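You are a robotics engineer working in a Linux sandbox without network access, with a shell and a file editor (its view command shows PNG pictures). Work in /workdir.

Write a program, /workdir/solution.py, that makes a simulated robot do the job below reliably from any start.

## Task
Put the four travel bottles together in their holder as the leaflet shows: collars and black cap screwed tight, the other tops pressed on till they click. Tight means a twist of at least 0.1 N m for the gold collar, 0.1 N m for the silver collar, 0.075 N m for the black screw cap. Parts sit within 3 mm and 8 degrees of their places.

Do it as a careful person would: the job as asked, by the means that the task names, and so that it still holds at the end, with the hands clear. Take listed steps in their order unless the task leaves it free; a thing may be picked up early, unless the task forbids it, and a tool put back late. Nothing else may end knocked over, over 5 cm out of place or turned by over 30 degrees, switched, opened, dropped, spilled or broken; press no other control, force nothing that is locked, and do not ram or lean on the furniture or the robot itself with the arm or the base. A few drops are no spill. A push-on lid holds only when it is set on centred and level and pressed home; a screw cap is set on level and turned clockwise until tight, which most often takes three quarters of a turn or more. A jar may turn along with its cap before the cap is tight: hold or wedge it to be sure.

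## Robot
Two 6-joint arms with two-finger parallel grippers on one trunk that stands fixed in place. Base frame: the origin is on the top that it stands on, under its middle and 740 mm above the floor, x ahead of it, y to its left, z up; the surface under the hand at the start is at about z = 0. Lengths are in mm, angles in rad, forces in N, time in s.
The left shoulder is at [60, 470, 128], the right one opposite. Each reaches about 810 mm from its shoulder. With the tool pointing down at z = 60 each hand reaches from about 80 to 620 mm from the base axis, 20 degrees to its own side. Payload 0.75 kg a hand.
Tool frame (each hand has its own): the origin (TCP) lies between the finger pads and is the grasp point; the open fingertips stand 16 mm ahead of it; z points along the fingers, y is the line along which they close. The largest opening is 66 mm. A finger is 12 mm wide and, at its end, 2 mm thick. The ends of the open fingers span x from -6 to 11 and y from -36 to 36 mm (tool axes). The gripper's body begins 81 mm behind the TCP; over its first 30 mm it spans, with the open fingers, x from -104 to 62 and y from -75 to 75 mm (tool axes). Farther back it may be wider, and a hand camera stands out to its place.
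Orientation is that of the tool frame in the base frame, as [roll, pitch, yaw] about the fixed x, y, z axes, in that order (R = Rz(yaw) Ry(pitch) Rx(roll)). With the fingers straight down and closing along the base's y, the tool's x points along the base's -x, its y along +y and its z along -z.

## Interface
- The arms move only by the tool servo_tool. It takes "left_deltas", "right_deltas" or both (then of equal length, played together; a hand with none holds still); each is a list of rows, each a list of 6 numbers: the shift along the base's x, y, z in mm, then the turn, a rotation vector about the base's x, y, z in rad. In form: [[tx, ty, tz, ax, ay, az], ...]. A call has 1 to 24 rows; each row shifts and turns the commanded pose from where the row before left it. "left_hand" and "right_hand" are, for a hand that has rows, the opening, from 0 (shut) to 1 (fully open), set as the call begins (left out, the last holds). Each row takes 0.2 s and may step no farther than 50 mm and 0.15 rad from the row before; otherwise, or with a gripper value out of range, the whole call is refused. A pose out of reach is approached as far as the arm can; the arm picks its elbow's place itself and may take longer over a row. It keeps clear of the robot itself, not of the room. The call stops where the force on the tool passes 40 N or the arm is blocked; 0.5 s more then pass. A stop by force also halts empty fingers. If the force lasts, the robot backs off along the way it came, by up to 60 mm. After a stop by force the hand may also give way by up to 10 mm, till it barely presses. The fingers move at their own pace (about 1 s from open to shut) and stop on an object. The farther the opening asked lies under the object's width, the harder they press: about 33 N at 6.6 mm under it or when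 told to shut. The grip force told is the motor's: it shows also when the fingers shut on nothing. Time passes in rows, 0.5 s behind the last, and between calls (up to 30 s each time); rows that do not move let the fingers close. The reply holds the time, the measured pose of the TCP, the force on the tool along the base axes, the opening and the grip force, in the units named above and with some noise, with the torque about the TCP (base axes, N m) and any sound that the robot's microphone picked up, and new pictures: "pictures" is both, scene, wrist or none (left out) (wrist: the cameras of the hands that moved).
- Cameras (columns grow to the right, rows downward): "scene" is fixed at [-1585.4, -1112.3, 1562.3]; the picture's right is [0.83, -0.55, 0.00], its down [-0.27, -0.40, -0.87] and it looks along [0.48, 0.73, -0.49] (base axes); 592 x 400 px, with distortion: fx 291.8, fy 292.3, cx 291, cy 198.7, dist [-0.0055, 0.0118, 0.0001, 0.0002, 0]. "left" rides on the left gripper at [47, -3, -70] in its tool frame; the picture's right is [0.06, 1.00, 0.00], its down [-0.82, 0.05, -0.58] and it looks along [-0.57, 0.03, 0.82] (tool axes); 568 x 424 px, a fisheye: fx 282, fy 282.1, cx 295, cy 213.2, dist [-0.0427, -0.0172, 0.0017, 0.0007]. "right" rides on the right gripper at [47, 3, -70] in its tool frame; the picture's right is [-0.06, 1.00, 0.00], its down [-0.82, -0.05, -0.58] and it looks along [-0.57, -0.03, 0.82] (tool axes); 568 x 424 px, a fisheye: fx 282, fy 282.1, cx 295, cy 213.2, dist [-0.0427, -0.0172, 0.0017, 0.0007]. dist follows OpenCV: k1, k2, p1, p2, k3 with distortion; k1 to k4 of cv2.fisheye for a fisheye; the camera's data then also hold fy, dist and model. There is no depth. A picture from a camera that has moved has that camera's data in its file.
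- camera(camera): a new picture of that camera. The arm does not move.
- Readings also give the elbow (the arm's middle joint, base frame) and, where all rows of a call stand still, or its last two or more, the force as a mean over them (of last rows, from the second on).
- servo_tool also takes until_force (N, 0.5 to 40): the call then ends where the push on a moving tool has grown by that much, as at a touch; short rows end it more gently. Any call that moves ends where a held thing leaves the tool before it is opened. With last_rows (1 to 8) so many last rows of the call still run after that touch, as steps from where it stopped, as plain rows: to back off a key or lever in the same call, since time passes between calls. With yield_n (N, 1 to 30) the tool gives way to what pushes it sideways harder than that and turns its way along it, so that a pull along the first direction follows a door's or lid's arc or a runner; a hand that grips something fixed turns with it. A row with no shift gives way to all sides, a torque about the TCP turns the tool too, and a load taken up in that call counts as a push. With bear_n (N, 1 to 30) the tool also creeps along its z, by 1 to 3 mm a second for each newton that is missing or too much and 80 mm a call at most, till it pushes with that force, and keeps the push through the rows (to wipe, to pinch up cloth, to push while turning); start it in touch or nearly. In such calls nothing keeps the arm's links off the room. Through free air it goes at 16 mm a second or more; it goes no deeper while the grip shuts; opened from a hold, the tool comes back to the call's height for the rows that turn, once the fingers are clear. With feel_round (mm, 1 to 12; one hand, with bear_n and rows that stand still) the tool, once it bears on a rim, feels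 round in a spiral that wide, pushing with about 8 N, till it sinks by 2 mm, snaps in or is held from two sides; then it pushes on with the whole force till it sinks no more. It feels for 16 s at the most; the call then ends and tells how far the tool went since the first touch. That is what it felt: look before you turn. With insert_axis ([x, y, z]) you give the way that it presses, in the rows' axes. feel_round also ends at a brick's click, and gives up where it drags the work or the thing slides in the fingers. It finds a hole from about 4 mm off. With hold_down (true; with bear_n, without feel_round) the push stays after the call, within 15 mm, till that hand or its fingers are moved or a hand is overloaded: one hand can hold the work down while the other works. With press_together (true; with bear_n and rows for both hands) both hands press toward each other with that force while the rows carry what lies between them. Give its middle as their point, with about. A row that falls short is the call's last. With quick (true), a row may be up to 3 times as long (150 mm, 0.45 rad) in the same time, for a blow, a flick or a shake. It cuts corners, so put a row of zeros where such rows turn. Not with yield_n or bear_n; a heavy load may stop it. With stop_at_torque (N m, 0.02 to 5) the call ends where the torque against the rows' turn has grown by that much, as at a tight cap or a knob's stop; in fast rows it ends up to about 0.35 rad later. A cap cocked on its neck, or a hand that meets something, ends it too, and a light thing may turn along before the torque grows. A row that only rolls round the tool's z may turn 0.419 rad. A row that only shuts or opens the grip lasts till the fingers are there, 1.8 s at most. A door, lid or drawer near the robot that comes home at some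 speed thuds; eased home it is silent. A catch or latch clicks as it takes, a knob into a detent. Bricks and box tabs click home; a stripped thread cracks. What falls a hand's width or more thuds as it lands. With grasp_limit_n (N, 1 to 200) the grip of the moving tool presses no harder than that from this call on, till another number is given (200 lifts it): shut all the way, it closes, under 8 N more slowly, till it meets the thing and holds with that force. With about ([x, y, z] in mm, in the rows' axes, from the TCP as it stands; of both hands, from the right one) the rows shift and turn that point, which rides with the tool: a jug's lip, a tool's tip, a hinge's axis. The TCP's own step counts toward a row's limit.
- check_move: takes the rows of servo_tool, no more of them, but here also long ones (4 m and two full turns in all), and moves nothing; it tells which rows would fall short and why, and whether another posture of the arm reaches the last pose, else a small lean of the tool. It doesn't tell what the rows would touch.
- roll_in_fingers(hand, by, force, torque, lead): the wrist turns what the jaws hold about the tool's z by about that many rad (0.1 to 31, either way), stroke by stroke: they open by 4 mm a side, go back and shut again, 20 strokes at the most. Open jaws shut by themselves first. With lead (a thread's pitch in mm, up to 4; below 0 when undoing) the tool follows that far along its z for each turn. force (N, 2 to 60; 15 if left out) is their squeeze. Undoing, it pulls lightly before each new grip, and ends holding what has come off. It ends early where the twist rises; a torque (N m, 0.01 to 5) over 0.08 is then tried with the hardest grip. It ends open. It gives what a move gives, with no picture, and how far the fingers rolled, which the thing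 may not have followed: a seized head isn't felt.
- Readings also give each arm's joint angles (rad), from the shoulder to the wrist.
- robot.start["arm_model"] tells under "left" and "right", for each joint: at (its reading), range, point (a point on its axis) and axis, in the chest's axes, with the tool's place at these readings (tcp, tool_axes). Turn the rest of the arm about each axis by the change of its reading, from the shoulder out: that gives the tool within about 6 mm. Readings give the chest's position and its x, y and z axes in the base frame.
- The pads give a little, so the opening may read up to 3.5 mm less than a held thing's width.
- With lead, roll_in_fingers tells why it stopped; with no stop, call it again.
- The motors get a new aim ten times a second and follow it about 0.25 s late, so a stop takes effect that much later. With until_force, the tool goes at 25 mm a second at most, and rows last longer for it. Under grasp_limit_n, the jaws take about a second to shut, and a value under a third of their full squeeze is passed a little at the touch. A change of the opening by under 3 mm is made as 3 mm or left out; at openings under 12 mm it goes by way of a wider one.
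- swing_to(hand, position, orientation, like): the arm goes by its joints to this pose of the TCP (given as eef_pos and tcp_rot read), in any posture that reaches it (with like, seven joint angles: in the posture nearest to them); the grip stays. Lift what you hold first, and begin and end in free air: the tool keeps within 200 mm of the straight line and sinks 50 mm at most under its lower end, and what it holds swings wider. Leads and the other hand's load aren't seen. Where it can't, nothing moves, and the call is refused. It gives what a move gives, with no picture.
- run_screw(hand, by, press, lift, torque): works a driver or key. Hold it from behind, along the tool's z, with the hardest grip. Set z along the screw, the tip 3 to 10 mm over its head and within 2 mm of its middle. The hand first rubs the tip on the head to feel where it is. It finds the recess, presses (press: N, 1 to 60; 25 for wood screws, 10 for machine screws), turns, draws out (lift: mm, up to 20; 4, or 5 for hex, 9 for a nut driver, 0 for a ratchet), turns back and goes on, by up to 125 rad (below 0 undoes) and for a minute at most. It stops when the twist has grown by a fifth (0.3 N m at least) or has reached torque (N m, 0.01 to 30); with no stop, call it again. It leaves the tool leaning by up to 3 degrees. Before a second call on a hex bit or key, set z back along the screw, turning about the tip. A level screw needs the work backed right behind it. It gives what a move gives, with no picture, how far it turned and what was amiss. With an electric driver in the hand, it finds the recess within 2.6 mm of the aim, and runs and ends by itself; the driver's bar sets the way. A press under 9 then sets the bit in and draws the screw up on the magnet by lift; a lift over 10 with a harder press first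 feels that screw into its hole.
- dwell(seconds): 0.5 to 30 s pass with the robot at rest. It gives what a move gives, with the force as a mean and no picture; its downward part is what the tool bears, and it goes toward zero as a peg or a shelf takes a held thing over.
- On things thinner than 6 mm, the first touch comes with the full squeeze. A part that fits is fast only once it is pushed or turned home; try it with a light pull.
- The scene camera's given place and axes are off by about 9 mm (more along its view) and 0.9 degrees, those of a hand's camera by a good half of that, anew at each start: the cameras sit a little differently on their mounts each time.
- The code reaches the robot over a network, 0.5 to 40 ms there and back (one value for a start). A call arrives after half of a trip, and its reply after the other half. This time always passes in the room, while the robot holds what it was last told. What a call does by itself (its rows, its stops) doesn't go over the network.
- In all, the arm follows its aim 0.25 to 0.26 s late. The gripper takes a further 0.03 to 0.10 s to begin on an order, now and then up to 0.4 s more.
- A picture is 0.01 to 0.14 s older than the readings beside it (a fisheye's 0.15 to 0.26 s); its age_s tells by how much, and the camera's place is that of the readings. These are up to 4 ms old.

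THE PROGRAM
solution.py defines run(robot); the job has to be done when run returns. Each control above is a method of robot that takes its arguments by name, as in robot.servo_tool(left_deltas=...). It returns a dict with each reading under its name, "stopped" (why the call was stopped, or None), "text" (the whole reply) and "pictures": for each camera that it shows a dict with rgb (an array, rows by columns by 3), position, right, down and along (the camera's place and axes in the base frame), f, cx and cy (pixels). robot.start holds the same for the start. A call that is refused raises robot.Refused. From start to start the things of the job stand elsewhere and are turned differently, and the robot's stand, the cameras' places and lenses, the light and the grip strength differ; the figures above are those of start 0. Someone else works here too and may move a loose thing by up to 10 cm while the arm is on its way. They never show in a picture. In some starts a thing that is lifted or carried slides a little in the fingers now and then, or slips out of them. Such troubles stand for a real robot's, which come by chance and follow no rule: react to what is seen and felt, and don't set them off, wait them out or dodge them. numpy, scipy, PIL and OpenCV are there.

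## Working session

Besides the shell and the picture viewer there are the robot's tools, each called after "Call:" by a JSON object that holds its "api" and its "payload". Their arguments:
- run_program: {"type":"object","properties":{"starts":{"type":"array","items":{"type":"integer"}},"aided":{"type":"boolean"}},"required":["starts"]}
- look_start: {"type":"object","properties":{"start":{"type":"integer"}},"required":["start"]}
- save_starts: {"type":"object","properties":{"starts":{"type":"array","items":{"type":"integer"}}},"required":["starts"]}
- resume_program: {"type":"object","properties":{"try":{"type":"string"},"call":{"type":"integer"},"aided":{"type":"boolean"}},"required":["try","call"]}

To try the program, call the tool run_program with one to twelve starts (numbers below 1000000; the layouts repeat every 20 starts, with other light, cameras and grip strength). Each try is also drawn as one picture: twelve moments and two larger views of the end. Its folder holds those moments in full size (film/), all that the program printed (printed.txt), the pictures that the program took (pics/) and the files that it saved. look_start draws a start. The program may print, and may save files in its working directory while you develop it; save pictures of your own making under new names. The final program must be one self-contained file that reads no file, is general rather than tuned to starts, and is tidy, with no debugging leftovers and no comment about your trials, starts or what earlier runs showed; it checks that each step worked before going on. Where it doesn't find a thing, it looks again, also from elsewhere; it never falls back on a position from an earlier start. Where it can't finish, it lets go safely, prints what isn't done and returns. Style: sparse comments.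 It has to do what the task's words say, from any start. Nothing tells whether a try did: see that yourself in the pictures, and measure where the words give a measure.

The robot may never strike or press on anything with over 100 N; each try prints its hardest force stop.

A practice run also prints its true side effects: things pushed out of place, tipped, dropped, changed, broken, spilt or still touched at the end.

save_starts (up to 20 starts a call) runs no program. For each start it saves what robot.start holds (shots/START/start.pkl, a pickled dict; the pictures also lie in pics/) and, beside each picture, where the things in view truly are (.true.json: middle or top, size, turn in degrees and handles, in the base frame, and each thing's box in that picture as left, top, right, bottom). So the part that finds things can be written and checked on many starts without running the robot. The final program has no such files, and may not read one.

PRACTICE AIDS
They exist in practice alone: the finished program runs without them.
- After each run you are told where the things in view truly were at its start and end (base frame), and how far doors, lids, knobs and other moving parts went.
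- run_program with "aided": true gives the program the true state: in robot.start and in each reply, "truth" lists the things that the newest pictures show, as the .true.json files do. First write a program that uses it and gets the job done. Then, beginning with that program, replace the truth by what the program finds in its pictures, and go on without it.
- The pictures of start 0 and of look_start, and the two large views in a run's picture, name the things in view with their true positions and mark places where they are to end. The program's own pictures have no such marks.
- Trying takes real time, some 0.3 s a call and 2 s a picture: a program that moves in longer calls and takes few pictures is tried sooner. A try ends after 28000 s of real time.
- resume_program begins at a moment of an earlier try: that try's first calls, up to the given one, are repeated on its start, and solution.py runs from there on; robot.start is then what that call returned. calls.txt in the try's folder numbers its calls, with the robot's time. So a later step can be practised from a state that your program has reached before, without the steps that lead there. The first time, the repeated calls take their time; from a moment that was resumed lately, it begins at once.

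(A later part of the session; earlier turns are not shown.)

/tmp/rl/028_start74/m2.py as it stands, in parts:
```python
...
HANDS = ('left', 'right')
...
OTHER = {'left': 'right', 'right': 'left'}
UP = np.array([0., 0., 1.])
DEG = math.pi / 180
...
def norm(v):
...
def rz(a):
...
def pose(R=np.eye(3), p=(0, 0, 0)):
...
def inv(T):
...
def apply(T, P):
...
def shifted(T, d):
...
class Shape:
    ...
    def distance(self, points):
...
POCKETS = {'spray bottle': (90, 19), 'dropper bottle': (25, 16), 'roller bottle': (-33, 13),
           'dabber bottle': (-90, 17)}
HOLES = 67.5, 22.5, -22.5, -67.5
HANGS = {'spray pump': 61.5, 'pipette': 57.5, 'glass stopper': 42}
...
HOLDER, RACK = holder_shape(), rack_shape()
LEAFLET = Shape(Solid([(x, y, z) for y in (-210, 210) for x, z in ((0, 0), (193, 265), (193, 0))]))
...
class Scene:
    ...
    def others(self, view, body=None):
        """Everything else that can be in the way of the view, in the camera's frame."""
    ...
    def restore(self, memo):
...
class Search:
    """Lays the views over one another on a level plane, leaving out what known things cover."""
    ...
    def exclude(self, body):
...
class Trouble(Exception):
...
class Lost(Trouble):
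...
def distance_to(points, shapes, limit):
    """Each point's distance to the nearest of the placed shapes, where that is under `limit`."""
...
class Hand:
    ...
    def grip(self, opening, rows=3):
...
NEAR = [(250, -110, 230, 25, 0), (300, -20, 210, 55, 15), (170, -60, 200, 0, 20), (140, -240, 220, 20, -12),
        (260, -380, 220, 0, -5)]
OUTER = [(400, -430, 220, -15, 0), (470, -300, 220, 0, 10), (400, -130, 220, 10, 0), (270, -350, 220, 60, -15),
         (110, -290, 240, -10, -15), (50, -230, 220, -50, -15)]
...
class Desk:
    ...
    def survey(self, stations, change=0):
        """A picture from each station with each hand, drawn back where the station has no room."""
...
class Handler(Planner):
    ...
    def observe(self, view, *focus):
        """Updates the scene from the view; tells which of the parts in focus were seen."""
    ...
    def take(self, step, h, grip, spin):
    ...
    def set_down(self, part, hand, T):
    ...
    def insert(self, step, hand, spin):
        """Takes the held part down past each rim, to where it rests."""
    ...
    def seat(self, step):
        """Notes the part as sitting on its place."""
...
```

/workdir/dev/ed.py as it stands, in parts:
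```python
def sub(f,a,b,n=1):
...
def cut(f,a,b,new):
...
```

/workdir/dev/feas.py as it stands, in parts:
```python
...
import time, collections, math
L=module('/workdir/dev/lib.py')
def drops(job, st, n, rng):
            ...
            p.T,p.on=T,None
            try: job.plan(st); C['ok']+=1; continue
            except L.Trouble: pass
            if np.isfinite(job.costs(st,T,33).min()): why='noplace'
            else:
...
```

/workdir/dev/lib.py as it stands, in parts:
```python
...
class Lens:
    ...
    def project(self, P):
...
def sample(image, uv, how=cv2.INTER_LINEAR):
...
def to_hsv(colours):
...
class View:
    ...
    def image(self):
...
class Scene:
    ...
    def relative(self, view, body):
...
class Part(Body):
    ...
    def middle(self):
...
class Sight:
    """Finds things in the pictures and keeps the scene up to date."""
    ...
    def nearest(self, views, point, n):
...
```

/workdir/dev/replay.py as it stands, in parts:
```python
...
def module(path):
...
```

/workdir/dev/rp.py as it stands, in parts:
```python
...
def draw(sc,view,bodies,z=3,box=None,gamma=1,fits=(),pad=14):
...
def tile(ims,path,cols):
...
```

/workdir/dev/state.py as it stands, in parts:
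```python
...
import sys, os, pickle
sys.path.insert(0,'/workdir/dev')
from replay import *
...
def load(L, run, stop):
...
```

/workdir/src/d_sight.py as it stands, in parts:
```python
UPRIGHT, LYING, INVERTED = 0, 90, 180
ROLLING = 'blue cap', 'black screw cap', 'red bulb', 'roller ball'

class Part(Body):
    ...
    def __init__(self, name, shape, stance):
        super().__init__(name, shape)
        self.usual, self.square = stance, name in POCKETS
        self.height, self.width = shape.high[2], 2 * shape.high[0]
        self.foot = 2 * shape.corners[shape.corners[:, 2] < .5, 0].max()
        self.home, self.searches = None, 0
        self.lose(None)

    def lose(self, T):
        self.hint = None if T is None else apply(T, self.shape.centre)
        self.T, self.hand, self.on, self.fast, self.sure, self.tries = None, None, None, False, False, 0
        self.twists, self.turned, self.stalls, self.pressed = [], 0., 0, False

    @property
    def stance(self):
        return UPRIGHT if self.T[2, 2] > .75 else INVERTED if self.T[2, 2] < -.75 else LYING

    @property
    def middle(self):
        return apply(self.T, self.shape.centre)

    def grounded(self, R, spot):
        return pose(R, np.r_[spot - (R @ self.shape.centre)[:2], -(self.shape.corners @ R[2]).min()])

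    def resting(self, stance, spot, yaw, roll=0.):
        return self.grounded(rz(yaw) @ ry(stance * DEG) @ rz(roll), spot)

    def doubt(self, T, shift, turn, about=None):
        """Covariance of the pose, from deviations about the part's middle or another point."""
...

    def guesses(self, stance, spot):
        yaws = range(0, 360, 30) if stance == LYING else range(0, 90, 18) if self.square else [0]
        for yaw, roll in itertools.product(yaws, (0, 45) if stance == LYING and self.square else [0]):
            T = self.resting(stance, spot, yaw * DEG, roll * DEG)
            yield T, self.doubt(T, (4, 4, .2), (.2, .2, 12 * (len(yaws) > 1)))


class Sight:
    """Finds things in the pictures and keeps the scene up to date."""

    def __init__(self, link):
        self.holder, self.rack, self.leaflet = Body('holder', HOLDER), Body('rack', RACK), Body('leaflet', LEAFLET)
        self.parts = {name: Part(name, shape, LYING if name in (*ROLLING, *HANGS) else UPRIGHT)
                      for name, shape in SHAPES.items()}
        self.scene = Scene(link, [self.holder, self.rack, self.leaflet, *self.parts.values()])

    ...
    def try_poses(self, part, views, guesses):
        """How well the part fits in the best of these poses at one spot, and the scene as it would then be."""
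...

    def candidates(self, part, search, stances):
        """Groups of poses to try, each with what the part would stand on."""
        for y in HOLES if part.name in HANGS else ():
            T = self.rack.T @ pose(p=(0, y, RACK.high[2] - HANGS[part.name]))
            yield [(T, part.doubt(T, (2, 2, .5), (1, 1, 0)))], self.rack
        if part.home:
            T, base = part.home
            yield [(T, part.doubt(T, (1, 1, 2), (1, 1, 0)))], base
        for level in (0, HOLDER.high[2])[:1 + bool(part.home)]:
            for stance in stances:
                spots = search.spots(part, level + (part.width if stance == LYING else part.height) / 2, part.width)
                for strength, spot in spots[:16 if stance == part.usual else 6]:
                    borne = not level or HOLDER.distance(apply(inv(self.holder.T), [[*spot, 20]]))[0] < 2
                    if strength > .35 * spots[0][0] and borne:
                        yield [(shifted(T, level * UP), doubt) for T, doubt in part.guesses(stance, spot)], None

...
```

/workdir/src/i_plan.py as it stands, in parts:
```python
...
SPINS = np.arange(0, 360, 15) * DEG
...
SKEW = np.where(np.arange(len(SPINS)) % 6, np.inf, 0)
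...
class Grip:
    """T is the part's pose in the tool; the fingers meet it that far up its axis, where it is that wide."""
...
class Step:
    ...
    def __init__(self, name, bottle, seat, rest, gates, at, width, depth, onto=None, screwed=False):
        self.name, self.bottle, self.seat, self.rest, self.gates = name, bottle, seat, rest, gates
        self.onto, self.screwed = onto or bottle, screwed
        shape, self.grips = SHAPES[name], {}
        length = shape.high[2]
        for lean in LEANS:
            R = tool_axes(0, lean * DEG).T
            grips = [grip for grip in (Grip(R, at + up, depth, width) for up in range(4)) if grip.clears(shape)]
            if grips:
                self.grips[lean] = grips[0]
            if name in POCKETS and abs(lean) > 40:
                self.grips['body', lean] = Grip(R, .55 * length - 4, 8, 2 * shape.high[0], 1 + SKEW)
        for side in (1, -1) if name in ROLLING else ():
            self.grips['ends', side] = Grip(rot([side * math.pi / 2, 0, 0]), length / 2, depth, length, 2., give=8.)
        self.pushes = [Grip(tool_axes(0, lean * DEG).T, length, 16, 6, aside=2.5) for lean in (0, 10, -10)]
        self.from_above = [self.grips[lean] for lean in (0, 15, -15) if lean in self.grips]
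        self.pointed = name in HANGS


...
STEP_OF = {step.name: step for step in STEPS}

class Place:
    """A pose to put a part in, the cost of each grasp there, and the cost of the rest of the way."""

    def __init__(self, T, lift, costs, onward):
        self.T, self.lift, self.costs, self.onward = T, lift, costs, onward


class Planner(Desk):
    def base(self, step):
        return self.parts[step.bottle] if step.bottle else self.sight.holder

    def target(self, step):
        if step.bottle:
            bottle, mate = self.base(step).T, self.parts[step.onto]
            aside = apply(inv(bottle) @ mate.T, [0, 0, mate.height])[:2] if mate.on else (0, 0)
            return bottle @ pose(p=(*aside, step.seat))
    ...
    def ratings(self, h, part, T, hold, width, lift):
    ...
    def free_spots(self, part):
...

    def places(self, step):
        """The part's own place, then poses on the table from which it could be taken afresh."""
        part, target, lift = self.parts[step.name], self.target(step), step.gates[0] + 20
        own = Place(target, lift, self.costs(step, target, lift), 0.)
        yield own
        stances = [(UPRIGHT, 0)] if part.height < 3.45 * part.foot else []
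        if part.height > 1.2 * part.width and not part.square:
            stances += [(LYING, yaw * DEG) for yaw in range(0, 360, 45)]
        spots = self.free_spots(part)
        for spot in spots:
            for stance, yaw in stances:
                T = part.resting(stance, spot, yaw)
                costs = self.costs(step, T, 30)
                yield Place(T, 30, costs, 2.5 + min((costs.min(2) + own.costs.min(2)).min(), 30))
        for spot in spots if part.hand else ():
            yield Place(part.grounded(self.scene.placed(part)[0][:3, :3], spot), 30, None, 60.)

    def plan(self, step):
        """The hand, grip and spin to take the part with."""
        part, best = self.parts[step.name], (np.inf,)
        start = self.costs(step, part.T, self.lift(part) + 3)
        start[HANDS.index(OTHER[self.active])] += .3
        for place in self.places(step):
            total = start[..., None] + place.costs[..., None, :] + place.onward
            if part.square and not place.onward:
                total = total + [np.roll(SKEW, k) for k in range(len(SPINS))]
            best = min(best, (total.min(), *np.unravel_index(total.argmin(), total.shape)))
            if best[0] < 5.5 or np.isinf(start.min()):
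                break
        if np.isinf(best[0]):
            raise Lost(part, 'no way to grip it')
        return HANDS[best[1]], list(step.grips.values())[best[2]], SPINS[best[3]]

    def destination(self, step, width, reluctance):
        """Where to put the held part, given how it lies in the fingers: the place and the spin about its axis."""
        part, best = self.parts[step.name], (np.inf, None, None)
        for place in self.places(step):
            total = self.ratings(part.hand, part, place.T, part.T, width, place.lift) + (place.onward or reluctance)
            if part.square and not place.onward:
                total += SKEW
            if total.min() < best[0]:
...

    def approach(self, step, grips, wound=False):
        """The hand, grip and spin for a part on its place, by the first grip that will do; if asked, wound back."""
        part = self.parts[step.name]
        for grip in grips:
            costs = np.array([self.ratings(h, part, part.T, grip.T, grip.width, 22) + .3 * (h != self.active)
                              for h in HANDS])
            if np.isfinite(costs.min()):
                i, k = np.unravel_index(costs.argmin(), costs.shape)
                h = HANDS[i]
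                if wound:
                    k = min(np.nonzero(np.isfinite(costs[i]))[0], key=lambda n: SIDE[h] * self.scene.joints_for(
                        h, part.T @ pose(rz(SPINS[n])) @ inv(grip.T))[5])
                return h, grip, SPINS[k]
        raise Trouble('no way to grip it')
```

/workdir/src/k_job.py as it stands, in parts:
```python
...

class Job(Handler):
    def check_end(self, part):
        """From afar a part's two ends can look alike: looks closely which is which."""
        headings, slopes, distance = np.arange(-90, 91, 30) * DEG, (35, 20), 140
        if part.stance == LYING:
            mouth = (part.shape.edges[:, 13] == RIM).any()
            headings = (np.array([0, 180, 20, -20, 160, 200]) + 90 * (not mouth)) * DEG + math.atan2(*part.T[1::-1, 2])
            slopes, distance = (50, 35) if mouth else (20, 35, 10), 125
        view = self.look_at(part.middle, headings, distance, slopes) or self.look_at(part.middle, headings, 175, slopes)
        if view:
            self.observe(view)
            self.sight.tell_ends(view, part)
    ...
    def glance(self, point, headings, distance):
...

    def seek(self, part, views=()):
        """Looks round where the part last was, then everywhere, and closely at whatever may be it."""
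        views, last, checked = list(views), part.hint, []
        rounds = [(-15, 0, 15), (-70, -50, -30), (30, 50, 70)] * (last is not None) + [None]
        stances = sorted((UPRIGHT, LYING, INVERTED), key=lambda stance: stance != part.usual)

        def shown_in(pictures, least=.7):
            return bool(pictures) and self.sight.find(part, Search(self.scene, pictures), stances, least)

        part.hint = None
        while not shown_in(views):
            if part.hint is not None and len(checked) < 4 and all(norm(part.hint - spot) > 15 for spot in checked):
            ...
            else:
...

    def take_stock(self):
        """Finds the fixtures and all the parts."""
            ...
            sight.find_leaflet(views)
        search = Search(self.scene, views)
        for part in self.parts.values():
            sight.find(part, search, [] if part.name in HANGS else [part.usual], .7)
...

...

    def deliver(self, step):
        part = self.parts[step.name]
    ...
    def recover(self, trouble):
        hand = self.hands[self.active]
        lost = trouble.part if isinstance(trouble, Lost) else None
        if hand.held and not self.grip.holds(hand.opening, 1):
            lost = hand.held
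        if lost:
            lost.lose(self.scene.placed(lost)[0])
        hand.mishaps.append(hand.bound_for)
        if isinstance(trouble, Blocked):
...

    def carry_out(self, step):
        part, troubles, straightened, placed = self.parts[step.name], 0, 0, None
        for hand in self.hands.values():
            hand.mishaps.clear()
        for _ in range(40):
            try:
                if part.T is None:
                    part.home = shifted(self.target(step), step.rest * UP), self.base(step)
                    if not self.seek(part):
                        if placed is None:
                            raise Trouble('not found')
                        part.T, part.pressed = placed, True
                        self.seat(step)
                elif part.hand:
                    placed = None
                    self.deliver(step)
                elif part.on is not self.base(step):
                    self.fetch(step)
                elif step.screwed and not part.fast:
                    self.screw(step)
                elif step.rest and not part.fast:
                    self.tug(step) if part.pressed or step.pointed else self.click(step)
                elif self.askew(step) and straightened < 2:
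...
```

```bash
cd /workdir && cp -r src /tmp/src_031b && cat > /tmp/e.py <<'EOF'
import sys; sys.path.insert(0,'dev')
from ed import *
f='src/i_plan.py'
sub(f, """            if name in POCKETS and abs(lean) > 40:
                self.grips['body', lean] = Grip(R, .55 * length - 4, 8, 2 * shape.high[0], 1 + SKEW)
""", """            if name in POCKETS and abs(lean) > 40:
                self.grips['body', lean] = Grip(R, .55 * length - 4, 8, 2 * shape.high[0], 1 + SKEW)
            if name in HANGS and abs(lean) > 40:
                self.grips['tube', lean] = Grip(R, HANGS[name] / 2, 11.5, 2 * shape.solids[0].corners[:, 0].max(), 3.)
""")
cut(f, "class Place:", "    def base(self, step):", '''class Place:
    """A pose to put a part in, the cost of each grasp there, and the cost of the rest of the way.

    squared: the part fits there only in quarter turns about its axis.
    """

    def __init__(self, T, lift, costs, onward, squared=False):
        self.T, self.lift, self.costs, self.onward = T, lift, costs, onward
        self.turns = SKEW if squared else np.zeros(len(SPINS))


class Planner(Desk):
    due = None

''')
cut(f, "    def places(self, step):", "    def approach(self", '''    def places(self, step):
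        """The part's own place, if its step is due; then poses on the table from which it could be taken afresh."""
        part, own = self.parts[step.name], None
        if step is self.due:
            target, lift = self.target(step), step.gates[0] + 20
            own = Place(target, lift, self.costs(step, target, lift), 0., part.square)
            yield own
        stances = [(UPRIGHT, 0)] if part.height < 3.45 * part.foot else []
        if part.height > .55 * part.width:
            stances += [(LYING, yaw * DEG) for yaw in range(0, 360, 45)]
        spots = self.free_spots(part)
        for spot, (stance, yaw) in itertools.product(spots, stances):
            T = part.resting(stance, spot, yaw)
            costs = self.costs(step, T, 30)
            onward = min((costs.min(2) + own.costs.min(2)).min(), 30) if own else 0
            toppled = stance == LYING and part.usual == UPRIGHT
            yield Place(T, 30, costs, 2.5 + onward + 4 * toppled, part.square and toppled)
        for spot in spots if part.hand else ():
            yield Place(part.grounded(self.scene.placed(part)[0][:3, :3], spot), 30, None, 60.)

    def plan(self, step):
        """The hand, grip and spin to take the part with; None if there is no way."""
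        part, best = self.parts[step.name], (np.inf,)
        start = self.costs(step, part.T, self.lift(part) + 3)
        start[HANDS.index(OTHER[self.active])] += .3
        for place in self.places(step):
            turns = [np.roll(place.turns, k) for k in range(len(SPINS))]
            total = start[..., None] + place.costs[..., None, :] + turns + place.onward
            best = min(best, (total.min(), *np.unravel_index(total.argmin(), total.shape)))
            if best[0] < 5.5 or np.isinf(start.min()):
                break
        if np.isfinite(best[0]):
            return HANDS[best[1]], list(step.grips.values())[best[2]], SPINS[best[3]]

    def destination(self, step, width, reluctance):
        """Where to put the held part, given how it lies in the fingers: the place and the spin about its axis."""
        part, best = self.parts[step.name], (np.inf, None, None)
        for place in self.places(step):
            total = self.ratings(part.hand, part, place.T, part.T, width, place.lift) + place.turns
            total += place.onward or reluctance
            if total.min() < best[0]:
                best = total.min(), place, SPINS[total.argmin()]
            if best[0] < 5.5:
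                break
        if np.isinf(best[0]):
            raise Trouble('nowhere to put it')
        return best[1:]

''')

f='src/d_sight.py'
sub(f, "UPRIGHT, LYING, INVERTED = 0, 90, 180\n", "# A stance is the angle of a part's axis from the upright.\nUPRIGHT, LYING, INVERTED, LEANING = 0, 90, 180, (20, 45, 70, 110)\n")
cut(f, "    def guesses(self, stance, spot):", "class Sight:", '''    def guesses(self, stance, spot):
        tipped = stance not in (UPRIGHT, INVERTED)
        yaws = range(0, 360, 30) if tipped else range(0, 90, 18) if self.square else [0]
        rise, tilt = (4, 9) if stance in LEANING else (.2, .2)
        for yaw, roll in itertools.product(yaws, (0, 45) if tipped and self.square else [0]):
            T = self.resting(stance, spot, yaw * DEG, roll * DEG)
            yield T, self.doubt(T, (4, 4, rise), (tilt, tilt, 12 * (len(yaws) > 1)))


''')
cut(f, "    def candidates(self, part, search, stances):", None, '''    def is_there(self, part, views):
        """Whether a loose part still shows where it was."""
        return self.try_poses(part, views, [(part.T, part.doubt(part.T, (2, 2, .2), (.2, .2, 4)))])[0] > .6

    def candidates(self, part, search, stances):
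        """Groups of poses to try, each with what the part would stand on, and how unlikely that is."""
        for y in HOLES if part.name in HANGS else ():
            T = self.rack.T @ pose(p=(0, y, RACK.high[2] - HANGS[part.name]))
            yield [(T, part.doubt(T, (2, 2, .5), (1, 1, 0)))], self.rack, 0
        if part.home:
            T, base = part.home
            yield [(T, part.doubt(T, (1, 1, 2), (1, 1, 0)))], base, 0
        leaflet = [] if self.leaflet.T is None else [(LEAFLET, self.leaflet.T)]
        for stance, level in itertools.product(stances, (0, HOLDER.high[2])[:1 + bool(part.home)]):
            z = level + apply(part.resting(stance, (0, 0), 0), part.shape.centre)[2]
            spots = search.spots(part, z, part.width)
            for strength, spot in spots[:16 if stance == part.usual else 2 if stance in LEANING else 6]:
                borne = not level or HOLDER.distance(apply(inv(self.holder.T), [[*spot, 20]]))[0] < 2
                if strength > .35 * spots[0][0] and borne and distance_to(np.array([[*spot, z]]), leaflet, 12)[0] == 12:
                    guesses = [(shifted(T, level * UP), doubt) for T, doubt in part.guesses(stance, spot)]
                    yield guesses, None, .12 * (stance == INVERTED) + .08 * (stance in LEANING)

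    def find(self, part, search, stances, least):
        """Puts the part where it fits best, if that is good enough; else notes that spot as worth a closer look."""
        best = .4, 0., None, None
        for guesses, on, penalty in self.candidates(part, search, stances):
            score, memo = self.try_poses(part, search.views, guesses)
            if score - penalty > best[0]:
                best, part.hint = (score - penalty, score, memo, on), apply(guesses[0][0], part.shape.centre)
            if best[0] > .85:
                break
        _, score, memo, on = best
        if score > least:
            self.scene.restore(memo)
            part.on = on
            search.exclude(part)
        return part.T is not None
''')
sub(f, "        self.home, self.searches = None, 0\n", "        self.home = None\n")
sub(f, '''    def grounded(self, R, spot):''', '''    @property
    def stances(self):
        """Those to look for, once it may have fallen."""
        return sorted((UPRIGHT, LYING, INVERTED), key=lambda s: s != self.usual) + list(LEANING if self.home else ())

    def grounded(self, R, spot):''')

f='src/k_job.py'
sub(f, "class Job(Handler):\n", "class Job(Handler):\n    surveys, dropped = 0, False\n\n")
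cut(f, "    def seek(self, part, views=()):", "    def take_stock(self):", '''    def survey_anew(self):
        self.surveys += 1
        return self.survey(NEAR + OUTER, self.surveys)

    def seek(self, part, views=()):
        """Looks round where the part last was, then everywhere, and closely at whatever may be it."""
        views, last, checked = list(views), part.hint, []
        rounds = [(-15, 0, 15), (-70, -50, -30), (30, 50, 70)] * (last is not None) + [None]

        def shown_in(pictures, least=.7):
            return bool(pictures) and self.sight.find(part, Search(self.scene, pictures), part.stances, least)

        part.hint = last if views else None
        while True:
            if part.hint is not None and len(checked) < 4 and all(norm(part.hint - spot) > 15 for spot in checked):
                checked.append(part.hint)
                new = self.glance(part.hint, range(-90, 91, 30), 160)
                if shown_in(new):
                    return True
            elif rounds:
                headings = rounds.pop(0)
                new = self.glance(last * [1, 1, 0], headings, 240) if headings else self.survey_anew()
            else:
                return shown_in(views, .62)
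            views += new
            if shown_in(views):
                return True

    def locate(self, views, disturbed):
        """Finds the parts whose places aren't known: all in these views first, then one by one."""
        search, lost = Search(self.scene, views), [part for part in self.parts.values() if part.T is None]
        for part in lost:
            self.sight.find(part, search, part.stances if disturbed else [] if part.name in HANGS else [part.usual], .7)
        for part in lost:
            if part.T is None:
                self.seek(part, views)

''')
cut(f, "        search = Search(self.scene, views)\n        for part in self.parts.values():", "    def deliver(self, step):", '''        self.locate(views, False)

    def take_stock_again(self):
        """A part that fell may have knocked others."""
        views = self.survey_anew()
        for view in views:
            self.observe(view)
        for part in self.loose_parts():
            if not self.sight.is_there(part, views):
                part.lose(part.T)
        self.locate(views, True)

    def loose_parts(self):
        return [part for part in self.parts.values() if part.T is not None and not part.on and not part.hand]

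    def fetch(self, step):
        """Picks the part up; if it is hemmed in, a neighbour instead."""
        part = self.parts[step.name]
        if part.name in ROLLING and not part.sure:
            self.check_end(part)
        near = [other for other in self.loose_parts() if other is not part and norm(other.middle - part.middle) < 90]
        for other in [part] + sorted(near, key=lambda other: norm(other.middle - part.middle)):
            lift, grasp = self.lift(other), self.plan(STEP_OF[other.name])
            if grasp:
                return self.take(STEP_OF[other.name], *grasp).rise(lift, free=False)
        raise Lost(part, 'no way to grip it')

''')
sub(f, """            lost = hand.held
        if lost:""", """            lost, self.dropped = hand.held, True
        if lost:""")
cut(f, "    def carry_out(self, step):", "                elif part.on is not self.base(step):", '''    def carry_out(self, step):
        part, troubles, straightened, placed = self.parts[step.name], 0, 0, None
        self.due = step
        for hand in self.hands.values():
            hand.mishaps.clear()
        for _ in range(40):
            held = self.hands[self.active].held
            part.home = shifted(self.target(step), step.rest * UP), self.base(step)
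            try:
                if held:
                    placed = None
                    self.deliver(STEP_OF[held.name])
                elif self.dropped:
                    self.dropped = False
                    self.take_stock_again()
                elif part.T is None:
                    if not self.seek(part):
                        if placed is None:
                            raise Trouble('not found')
                        part.T, part.pressed = placed, True
                        self.seat(step)
''')
sub(f, """        hand = self.hands[self.active]
        for _ in range(3):
            try:
                if hand.held:
                    place, spin = self.destination(STEP_OF[hand.held.name], self.grip.width, np.inf)
                    self.set_down(hand.held, hand, place.T @ pose(rz(spin)))
""", """        hand, self.due = self.hands[self.active], None
        for _ in range(3):
            try:
                if hand.held:
                    self.deliver(STEP_OF[hand.held.name])
""")
sub('dev/feas.py', """            try: job.plan(st); C['ok']+=1; continue
            except L.Trouble: pass
""", """            job.due=st
            if job.plan(st): C['ok']+=1; continue
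""")
EOF
python /tmp/e.py; python build.py dev/m_job.py; (timeout 570 python dev/feas.py 106,107,99,91,92,93 "[0,1,2,3,9]" 8 v > /tmp/f1.txt 2>&1 &); timeout 570 python dev/feas.py 106,107,99,91,92,93 "[4,5,11]" 8 v; sleep 30; cat /tmp/f1.txt
```

```text
spray pump {'ok': 47, 'loose': 1} 70s
   92#1 loose [ 253. -239.] [0.8 0.6 0. ]
pipette {'ok': 46, 'fixture': 2} 82s
   106#6 fixture [ 285. -158.] [-0.  1.  0.]
   91#4 fixture [ 380. -269.] [-0.  1.  0.]
spray head {'fixture': 2, 'ok': 46} 66s
   106#0 fixture [285. -77.] [-0.7 -0.7  0. ]
   93#5 fixture [235.  60.] [0.6 0.8 0. ]
spray bottle {'ok': 48} 38s
   
dropper bottle {'ok': 48} 50s
   
roller bottle {'ok': 48} 43s
   
dabber bottle {'ok': 47, 'loose': 1} 43s
   107#3 loose [ 204. -118.] [0.8 0.6 0. ]
silver collar {'ok': 46, 'noplace': 1, 'fixture': 1} 55s
   93#1 noplace [326.  29.] [-0. -0. -1.]
   93#6 fixture [325.   1.] [ 0.  0. -1.]
```

```bash
cd /workdir && sed -n 1,125p src/k_job.py && sed -n '/def recover/,$p' src/k_job.py
```

```text
# ---------------------------------------------------------------- the job

class Job(Handler):
    surveys, dropped = 0, False

    def check_end(self, part):
        """From afar a part's two ends can look alike: looks closely which is which."""
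        headings, slopes, distance = np.arange(-90, 91, 30) * DEG, (35, 20), 140
        if part.stance == LYING:
            mouth = (part.shape.edges[:, 13] == RIM).any()
            headings = (np.array([0, 180, 20, -20, 160, 200]) + 90 * (not mouth)) * DEG + math.atan2(*part.T[1::-1, 2])
            slopes, distance = (50, 35) if mouth else (20, 35, 10), 125
        view = self.look_at(part.middle, headings, distance, slopes) or self.look_at(part.middle, headings, 175, slopes)
        if view:
            self.observe(view)
            self.sight.tell_ends(view, part)
            if not self.observe(view, part)[0]:
                raise Lost(part)
            part.sure = True

    def glance(self, point, headings, distance):
        view = self.look_at(point, np.array(headings) * DEG, distance, (20, 35))
        if view:
            self.observe(view)
        return [view] if view else []

    def survey_anew(self):
        self.surveys += 1
        return self.survey(NEAR + OUTER, self.surveys)

    def seek(self, part, views=()):
        """Looks round where the part last was, then everywhere, and closely at whatever may be it."""
        views, last, checked = list(views), part.hint, []
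        rounds = [(-15, 0, 15), (-70, -50, -30), (30, 50, 70)] * (last is not None) + [None]

        def shown_in(pictures, least=.7):
            return bool(pictures) and self.sight.find(part, Search(self.scene, pictures), part.stances, least)

        part.hint = last if views else None
        while True:
            if part.hint is not None and len(checked) < 4 and all(norm(part.hint - spot) > 15 for spot in checked):
                checked.append(part.hint)
                new = self.glance(part.hint, range(-90, 91, 30), 160)
                if shown_in(new):
                    return True
            elif rounds:
                headings = rounds.pop(0)
                new = self.glance(last * [1, 1, 0], headings, 240) if headings else self.survey_anew()
            else:
                return shown_in(views, .62)
            views += new
            if shown_in(views):
                return True

    def locate(self, views, disturbed):
        """Finds the parts whose places aren't known: all in these views first, then one by one."""
        search, lost = Search(self.scene, views), [part for part in self.parts.values() if part.T is None]
        for part in lost:
            self.sight.find(part, search, part.stances if disturbed else [] if part.name in HANGS else [part.usual], .7)
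        for part in lost:
            if part.T is None:
                self.seek(part, views)

    def take_stock(self):
        """Finds the fixtures and all the parts."""
        sight, views = self.sight, []
        for change in (0, 3, 2):
            views += self.survey(NEAR, change)
            if (sight.holder.T is not None or sight.calibrate(views)) and sight.find_rack(views):
                break
        if sight.holder.T is None:
            raise Trouble('the holder is not to be seen')
        self.room.background = [(BACKGROUND, pose(p=sight.holder.T[:3, 3]))]
        sight.find_leaflet(views)
        for view in self.survey(OUTER):
            self.observe(view)
            views.append(view)
        if sight.rack.T is None and not sight.find_rack(views):
            raise Trouble('the rack is not to be seen')
        if sight.leaflet.T is None:
            sight.find_leaflet(views)
        self.locate(views, False)

    def take_stock_again(self):
        """A part that fell may have knocked others."""
        views = self.survey_anew()
        for view in views:
            self.observe(view)
        for part in self.loose_parts():
            if not self.sight.is_there(part, views):
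                part.lose(part.T)
        self.locate(views, True)

    def loose_parts(self):
        return [part for part in self.parts.values() if part.T is not None and not part.on and not part.hand]

    def fetch(self, step):
        """Picks the part up; if it is hemmed in, a neighbour instead."""
        part = self.parts[step.name]
        if part.name in ROLLING and not part.sure:
            self.check_end(part)
        near = [other for other in self.loose_parts() if other is not part and norm(other.middle - part.middle) < 90]
        for other in [part] + sorted(near, key=lambda other: norm(other.middle - part.middle)):
            lift, grasp = self.lift(other), self.plan(STEP_OF[other.name])
            if grasp:
                return self.take(STEP_OF[other.name], *grasp).rise(lift, free=False)
        raise Lost(part, 'no way to grip it')

    def deliver(self, step):
        part = self.parts[step.name]
        hand = self.hands[part.hand]
        self.check_hold(hand)
        unsure = part.name in ROLLING and not part.sure
        place, spin = self.destination(step, self.grip.width, 8 * (part.tries + unsure))
        if place.onward:
            part.sure, part.tries = part.sure and not part.tries, 0
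            return self.set_down(part, hand, place.T @ pose(rz(spin)))
        part.tries += 1
        self.insert(step, hand, spin)
        if step.rest and not step.screwed:
            part.fast = self.press(hand, (10, 16, 22) if hand.tool[2, 2] < -.98 else (), step.rest + 2)
        self.leave(step, hand)

    def screw(self, step):
        hand = self.take(step, *self.approach(step, [step.grips[0]], wound=True))
    def recover(self, trouble):
        hand = self.hands[self.active]
        lost = trouble.part if isinstance(trouble, Lost) else None
        if hand.held and not self.grip.holds(hand.opening, 1):
            lost, self.dropped = hand.held, True
        if lost:
            lost.lose(self.scene.placed(lost)[0])
        hand.mishaps.append(hand.bound_for)
        if isinstance(trouble, Blocked):
            hand.arm.forget_aim()
        if not hand.held:
            hand.grip(STROKE if hand.tool[2, 3] > 150 else hand.opening + 8)
        if isinstance(trouble, Blocked):
            hand.arm.run([hand.raised(hand.arm.q, 30)], .3, free=False)

    def carry_out(self, step):
        part, troubles, straightened, placed = self.parts[step.name], 0, 0, None
        self.due = step
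        for hand in self.hands.values():
            hand.mishaps.clear()
        for _ in range(40):
            held = self.hands[self.active].held
            part.home = shifted(self.target(step), step.rest * UP), self.base(step)
            try:
                if held:
                    placed = None
                    self.deliver(STEP_OF[held.name])
                elif self.dropped:
                    self.dropped = False
                    self.take_stock_again()
                elif part.T is None:
                    if not self.seek(part):
                        if placed is None:
                            raise Trouble('not found')
                        part.T, part.pressed = placed, True
                        self.seat(step)
                elif part.on is not self.base(step):
                    self.fetch(step)
                elif step.screwed and not part.fast:
                    self.screw(step)
                elif step.rest and not part.fast:
                    self.tug(step) if part.pressed or step.pointed else self.click(step)
                elif self.askew(step) and straightened < 2:
                    straightened += 1
                    self.straighten(step)
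                else:
                    return
            except Trouble as trouble:
                troubles += 1
                placed = part.T if part.on is self.base(step) else placed
                self.recover(trouble)
                if troubles > 8:
                    raise
        raise Trouble('too many tries')

    def withdraw(self):
        """Sets down whatever is held, and parks the hand."""
        hand, self.due = self.hands[self.active], None
        for _ in range(3):
            try:
                if hand.held:
                    self.deliver(STEP_OF[hand.held.name])
                return hand.travel(station(hand.h, *PARKED), STROKE)
            except Trouble as trouble:
                self.recover(trouble)


def run(robot):
    job, open_steps = Job(robot), list(STEPS)
    try:
        job.take_stock()
        while open_steps:
            job.carry_out(open_steps[0])
            open_steps.pop(0)
    except Exception as trouble:
        print(f'Stopped ({trouble}). Not in place: ' + ', '.join(step.name for step in open_steps))
    job.withdraw()
```

```bash
cd /workdir && ls /tmp/st_031_start94* ; cat > /tmp/q6.py <<'EOF'
import sys, time; sys.path.insert(0,'/workdir/dev')
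from state import *
L=module('/workdir/dev/lib.py')
job=load(L,'031_start94',80); V=views(L,'031_start94',80); print([v.idx for v in V])
V=[v for v in V if 48<v.idx<=77]
p=job.parts['dropper bottle']; st=L.STEP_OF[p.name]; job.due=st; p.home=job.target(st),job.base(st); t=time.process_time()
for q in job.loose_parts():
    s=job.sight.try_poses(q,V,[(q.T,q.doubt(q.T,(2,2,.2),(.2,.2,4)))])[0]; print(q.name,round(s,2))
    if s<=.6: q.lose(q.T)
S=L.Search(job.scene,V)
for q in job.parts.values():
    if q.T is None:
        r=job.sight.find(q,S,q.stances,.7); print(q.name,r,r and (q.middle.round(),q.T[:3,2]),q.hint,round(time.process_time()-t))
g=job.plan(st); print(g and (g[0],[k for k,v in st.grips.items() if v is g[1]]))
EOF
python /tmp/q6.py
```

```text
/tmp/st_031_start94_80.pkl
[2, 3, 4, 5, 6, 8, 9, 10, 11, 12, 14, 15, 16, 17, 18, 19, 21, 22, 23, 24, 25, 26, 27, 28, 32, 33, 38, 39, 40, 47, 49, 50, 51, 52, 53, 55, 56, 57, 58, 59, 60, 61, 62, 63, 64, 65, 67, 68, 69, 70, 71, 72, 73, 74, 75, 76, 77, 79, 80]
roller bottle 0.02
dabber bottle 0.91
blue cap 0.93
gold collar 0.9
red bulb 0.85
black screw cap 0.88
silver collar 0.9
spray head 0.0
roller ball 0.83
dropper bottle False False [390.   -78.    14.98] 15
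roller bottle True (array([427., -93.,  37.]), array([0., 0., 1.])) [429. -93.  37.] 19
spray head False False [330.   -99.     6.95] 22Traceback (most recent call last):
  File "/tmp/q6.py", line 14, in <module>
    g=job.plan(st); print(g and (g[0],[k for k,v in st.grips.items() if v is g[1]]))
  File "/workdir/dev/lib.py", line 1629, in plan
    start = self.costs(step, part.T, self.lift(part) + 3)
  File "/workdir/dev/lib.py", line 1598, in costs
    return np.array([[self.ratings(h, self.parts[step.name], T, grip.T, grip.width, lift) + grip.cost / 2
                      ~~~~~~~~~~~~^^^^^^^^^^^^^^^^^^^^^^^^^^^^^^^^^^^^^^^^^^^^^^^^^^^^^^^
  File "/workdir/dev/lib.py", line 1593, in ratings
    tools = T @ np.array([pose(rz(spin)) for spin in SPINS]) @ inv(hold)
            ~~^~~~~~~~~~~~~~~~~~~~~~~~~~~~~~~~~~~~~~~~~~~~~~
ValueError: matmul: Input operand 0 does not have enough dimensions (has 0, gufunc core with signature (n?,k),(k,m?)->(n?,m?) requires 1)
```

```bash
cd /workdir && cat > /tmp/q6.py <<'EOF'
import sys, time; sys.path.insert(0,'/workdir/dev')
from state import *
L=module('/workdir/dev/lib.py')
job=load(L,'031_start94',80); V=views(L,'031_start94',80)
V=[v for v in V if 48<v.idx<=77]
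p=job.parts['dropper bottle']; st=L.STEP_OF[p.name]; job.due=st; p.home=job.target(st),job.base(st); t=time.process_time()
for n in ('roller bottle','spray head'): job.parts[n].lose(None)
S=L.Search(job.scene,V)
job.sight.find(job.parts['roller bottle'],S,[0],.7)
for q in (p,job.parts['spray head']):
    for g,on,pen in job.sight.candidates(q,S,q.stances):
        s,m=job.sight.try_poses(q,V,g); c=L.apply(g[0][0],q.shape.centre)
        if s>.3:
            T=m[3][job.scene.bodies.index(q)][0]
            print(q.name,c.round(),g[0][0][2,2].round(2),round(s,2),L.apply(T,q.shape.centre).round(),T[:3,2],[v.idx for v in job.sight.nearest(V,c,4)])
    print(job.sight.find(q,S,q.stances,.55))
if p.T is not None:
    g=job.plan(st); print(g and (g[0],[k for k,v in st.grips.items() if v is g[1]]))
EOF
python /tmp/q6.py; rm -f /tmp/o.png; python dev/show.py 031_start94 49,50,51,52,53,55 400 3 "dabber bottle" 200
```

```text
dropper bottle [393. -78.  34.] 1.0 0.31 [384. -81.  34.] [-0.  0.  1.] [51, 49, 52, 53]
dropper bottle [390. -78.  15.] 0.0 0.65 [400. -73.  15.] [0.86 0.52 0.  ] [51, 49, 52, 53]
dropper bottle [393. -78.  34.] 0.71 0.32 [399. -74.  16.] [0.59 0.44 0.67] [51, 49, 52, 53]
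dropper bottle [396. -75.  25.] 0.34 0.72 [399. -72.  15.] [0.86 0.51 0.01] [51, 49, 52, 53]
dropper bottle [390. -78.  19.] -0.34 0.73 [399. -73.  15.] [0.86 0.51 0.  ] [51, 49, 52, 53]
True
spray head [-45. 537.   7.] 1.0 0.31 [-45. 537.   7.] [0. 0. 1.] [65]
spray head [ 12. 375.   7.] 1.0 0.31 [ 17. 375.   7.] [-0.  0.  1.] [65, 64, 63]
spray head [ 156. -429.    7.] 1.0 0.33 [ 156. -429.    7.] [0. 0. 1.] [76, 75, 77, 70]
spray head [153. 426.   7.] 1.0 0.34 [149. 429.   7.] [-0.  0.  1.] [64, 65, 58, 63]
spray head [ 378. -360.    7.] 1.0 0.42 [ 378. -360.    7.] [0. 0. 1.] [75, 71, 72, 76]
spray head [330. -99.   7.] 1.0 0.69 [330. -93.   7.] [0. 0. 1.] [49, 52, 53, 50]
spray head [ 381. -339.    7.] 1.0 0.32 [ 379. -338.    7.] [0. 0. 1.] [75, 71, 72, 76]
spray head [-45. 537.   7.] 0.0 0.33 [-42. 536.   7.] [-0.25  0.97  0.  ] [65]
spray head [ -45. -540.    7.] 0.0 0.3 [ -45. -540.    7.] [0.87 0.5  0.  ] [77]
spray head [ 12. 375.   7.] 0.0 0.34 [ 14. 376.   7.] [ 0.79 -0.62  0.  ] [65, 64, 63]
spray head [  15. -375.    7.] 0.0 0.34 [  15. -375.    7.] [-0.87 -0.5   0.  ] [77, 76, 75]
spray head [-45. 537.   7.] -1.0 0.31 [-45. 537.   7.] [ 0.  0. -1.] [65]
spray head [ -45. -540.    7.] -1.0 0.32 [ -45. -540.    7.] [ 0.  0. -1.] [77]
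spray head [ 309. -309.    7.] -1.0 0.3 [ 311. -307.    7.] [-0. -0. -1.] [75, 70, 76, 77]
spray head [ 12. 375.   7.] -1.0 0.3 [ 12. 375.   7.] [ 0.  0. -1.] [65, 64, 63]
True
None
```

View /tmp/o.png

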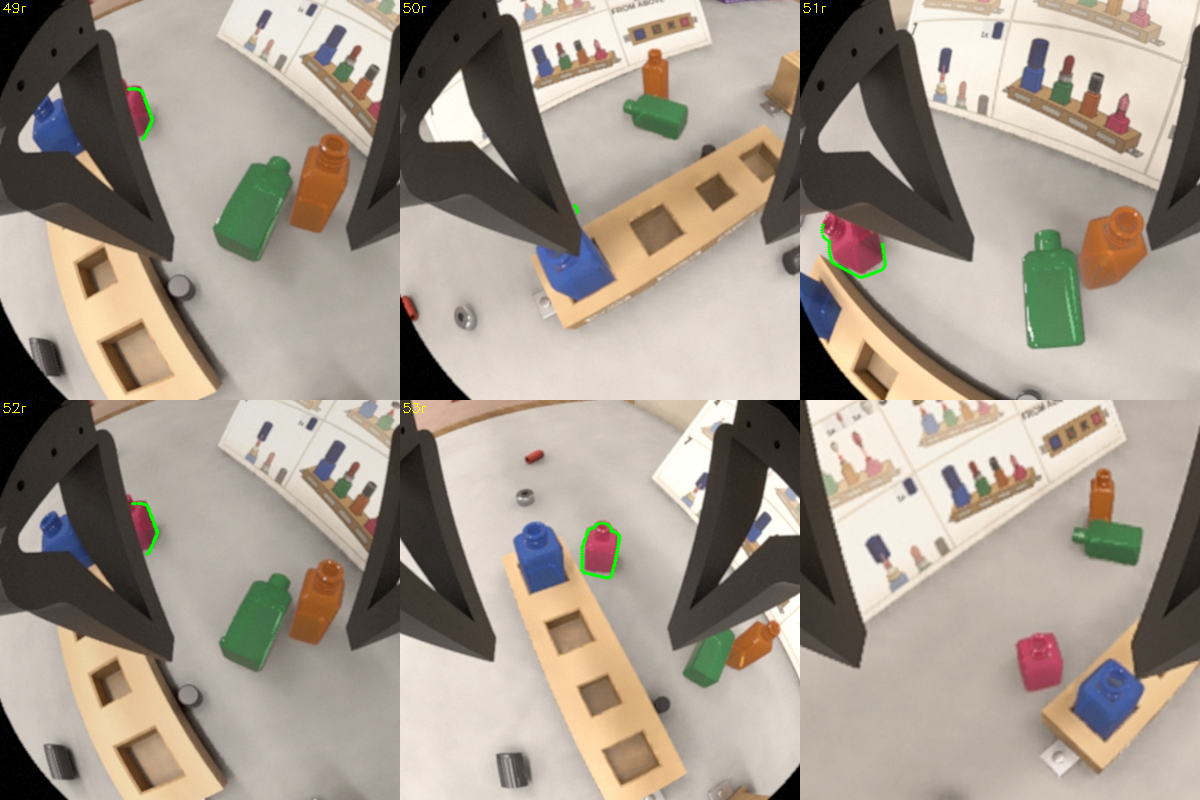

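```bash
cd /workdir && cat > /tmp/q7.py <<'EOF'
import sys, time; sys.path.insert(0,'/workdir/dev')
from state import *
L=module('/workdir/dev/lib.py')
job=load(L,'031_start94',80); V=views(L,'031_start94',80)
V=[v for v in V if 48<v.idx<=77]
p=job.parts['dropper bottle']; st=L.STEP_OF[p.name]; job.due=st; p.home=job.target(st),job.base(st); t=time.process_time()
for n in ('roller bottle','spray head'): job.parts[n].lose(None)
S=L.Search(job.scene,V)
job.sight.find(job.parts['roller bottle'],S,[0],.7)
f=L.Sight.track
def track(s,view,body,*a,**k):
    r=f(s,view,body,*a,**k); print('  ',view.idx,'q%.2f n%d fill%.2f s%.0f'%(r.quality,r.count,r.filled if r.count else 0,r.surprise),body.middle.round(),body.T[:3,2]); return r
L.Sight.track=track
print(job.sight.try_poses(p,V,list(p.guesses(90,np.array([390,-78.]))))[0])
q=job.parts['spray head']
print(job.sight.try_poses(q,V,list(q.guesses(0,np.array([330,-99.]))))[0])
EOF
python /tmp/q7.py
```

```text
   51 q0.89 n126 fill0.83 s20 [399. -73.  15.] [0.86 0.52 0.  ]
   49 q0.69 n149 fill0.48 s5 [399. -73.  15.] [0.86 0.52 0.  ]
   52 q0.71 n144 fill0.58 s6 [399. -73.  15.] [0.86 0.52 0.  ]
   53 q0.84 n82 fill0.75 s2 [400. -73.  15.] [0.86 0.52 0.  ]
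   51 q0.87 n126 fill0.80 s8 [399. -73.  15.] [0.86 0.52 0.  ]
   49 q0.67 n148 fill0.47 s6 [400. -73.  15.] [0.86 0.52 0.  ]
   52 q0.72 n142 fill0.58 s7 [400. -73.  15.] [0.86 0.52 0.  ]
   53 q0.86 n80 fill0.76 s1 [400. -73.  15.] [0.86 0.52 0.  ]
   51 q0.53 n134 fill0.55 s3 [387. -80.  15.] [-0.85 -0.52  0.  ]
   49 q0.55 n150 fill0.35 s4 [387. -80.  15.] [-0.85 -0.52  0.  ]
   52 q0.58 n148 fill0.45 s4 [387. -80.  15.] [-0.85 -0.52 -0.  ]
   53 q0.62 n96 fill0.52 s3 [387. -80.  15.] [-0.85 -0.52 -0.  ]
0.6464497978952233
   49 q0.56 n34 fill0.76 s3 [331. -92.   7.] [0. 0. 1.]
   52 q0.57 n32 fill0.80 s0 [331. -92.   7.] [0. 0. 1.]
   53 q0.98 n22 fill1.00 s2 [331. -93.   7.] [0. 0. 1.]
   50 q0.95 n16 fill0.95 s1 [331. -93.   7.] [0. 0. 1.]
0.6951938602687261
```

```bash
cd /workdir && grep -n "^def " dev/rp.py && sed -n '/^def draw/,/^def [a-z]/p' dev/rp.py | head -40; cat /tmp/w.py | head -30
```

```text
8:def load(run, make=None):
22:def draw(sc,view,bodies,z=3,box=None,gamma=1,fits=(),pad=14):
36:def tile(ims,path,cols):
41:def anchor(sc,V,B,verbose=False,jaws=True):
69:def shape_rates(make,p,free,eps=.01):
77:def fit_rows(view,shape,f,others):
81:def draw_fit(view,f,size=560,gamma=1,pad=10):
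88:def load2(run):
101:def looks(run):
108:def set_state(sc,L):
def draw(sc,view,bodies,z=3,box=None,gamma=1,fits=(),pad=14):
    pts=[]
    for b in bodies:
        if b.T is None: continue
        T=sc.relative(view,b)[0]; pts.append(outline(view.lens,b.shape,T,[] if b.shape is JAWS else sc.others(view,b),b.hand==view.h)[0])
    pts=np.vstack(pts+[np.zeros((0,2))]); pts=np.array([567,423])-pts
    if box is None: box=(0,0,568,424)
    elif np.isscalar(box):
        c=(pts.min(0)+pts.max(0))/2 if len(pts) else np.array([284,212]); size=int(min(424,max(30,np.ptp(pts,axis=0).max()+2*pad))) if len(pts) else 424
        x=int(np.clip(c[0]-size/2,0,568-size)); y=int(np.clip(c[1]-size/2,0,424-size)); z=box/size; box=(x,y,x+size,y+size)
    im=zoom(dict(rgb=view.rgb),box,z,gamma,grid=0)
    for p in (pts-box[:2]+.5)*z-.5: cv2.circle(im,tuple((p*16).astype(int)),16,(0,255,0),-1,cv2.LINE_AA,4)
    cv2.putText(im,f'{view.idx}{view.h[0]}',(2,12),0,.45,(0,255,255),1)
    return im
def tile(ims,path,cols):
def draw_fit(view,f,size=560,gamma=1,pad=10):
    uv=np.array([567,423])-f.uv; c=(uv.min(0)+uv.max(0))/2; s=int(min(424,max(30,np.ptp(uv,axis=0).max()+2*pad)))
    x=int(np.clip(c[0]-s/2,0,568-s)); y=int(np.clip(c[1]-s/2,0,424-s)); z=size/s
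    im=zoom(dict(rgb=view.rgb),(x,y,x+s,y+s),z,gamma,grid=0)
    for p,g in zip((uv-(x,y)+.5)*z-.5,f.found): cv2.circle(im,tuple((p*16).astype(int)),18,(0,255,0) if g>.4 else (0,0,255),-1,cv2.LINE_AA,4)
    cv2.putText(im,f'{view.idx}{view.h[0]} q{f.quality:.2f}',(2,12),0,.45,(0,255,255),1)
    return im
def load2(run):
import sys; sys.path.insert(0,'/workdir/dev')
from state import *
from rp import draw, tile
import lib as L
run,stop,name,spot,stance,yaw=sys.argv[1],int(sys.argv[2]),sys.argv[3],np.array(eval(sys.argv[4]),float),int(sys.argv[5]),float(sys.argv[6])
job=load(L,run,stop); V=views(L,run,stop); p=job.parts[name]; sg=job.sight
if len(sys.argv)>7: V=V[int(sys.argv[7]):]
p.T=None
se=L.Search(job.scene,V)
sp=se.spots(p,(p.width if stance==90 else p.height)/2,p.width); print([(round(float(s),2),x.round().tolist()) for s,x in sp[:16]])
score,memo=sg.try_poses(p,V,list(p.guesses(stance,spot))); print(score)
if memo: job.scene.restore(memo)
else: p.T=p.resting(stance,spot,yaw*L.DEG)
print(p.middle)
ims=[]
for v in sg.nearest(V,p.middle,8):
    f=job.scene.fit(v,v.image(),p); print(v.idx,f.count,round(f.quality,2),f.count and round(float(f.filled),2),round(f.surprise)); ims.append(draw(job.scene,v,[p],box=240,pad=30,gamma=.8))
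tile(ims,'/tmp/o.png',4)
```

```bash
cd /workdir && cat > /tmp/q8.py <<'EOF'
import sys, time; sys.path.insert(0,'/workdir/dev')
from state import *
from rp import draw, tile
import lib as L
job=load(L,'031_start94',80); V=views(L,'031_start94',80)
V=[v for v in V if 48<v.idx<=77]
p=job.parts['dropper bottle']
for n in ('roller bottle','spray head'): job.parts[n].lose(None)
S=L.Search(job.scene,V)
job.sight.find(job.parts['roller bottle'],S,[0],.7)
s,m=job.sight.try_poses(p,V,list(p.guesses(90,np.array([390,-78.])))); job.scene.restore(m)
ims=[]
for v in job.sight.nearest(V,p.middle,3):
    job.sight.track(v,p); ims.append(draw(job.scene,v,[p],box=400,pad=15,gamma=.8)); print(v.idx,v.grey)
    uv=v.lens.project(L.apply(job.scene.relative(v,p)[0],p.shape.centre)[None]); print(L.to_hsv(L.sample(v.image(),uv[None])))
tile(ims,'/tmp/o.png',3)
EOF
rm -f /tmp/o.png; python /tmp/q8.py
```

```text
51 [189. 179. 169.]
[[[133.73   0.49   0.61]]]
49 [177. 167. 157.]
[[[134.24   0.49   0.59]]]
52 [165. 156. 147.]
[[[134.21   0.5    0.58]]]
```

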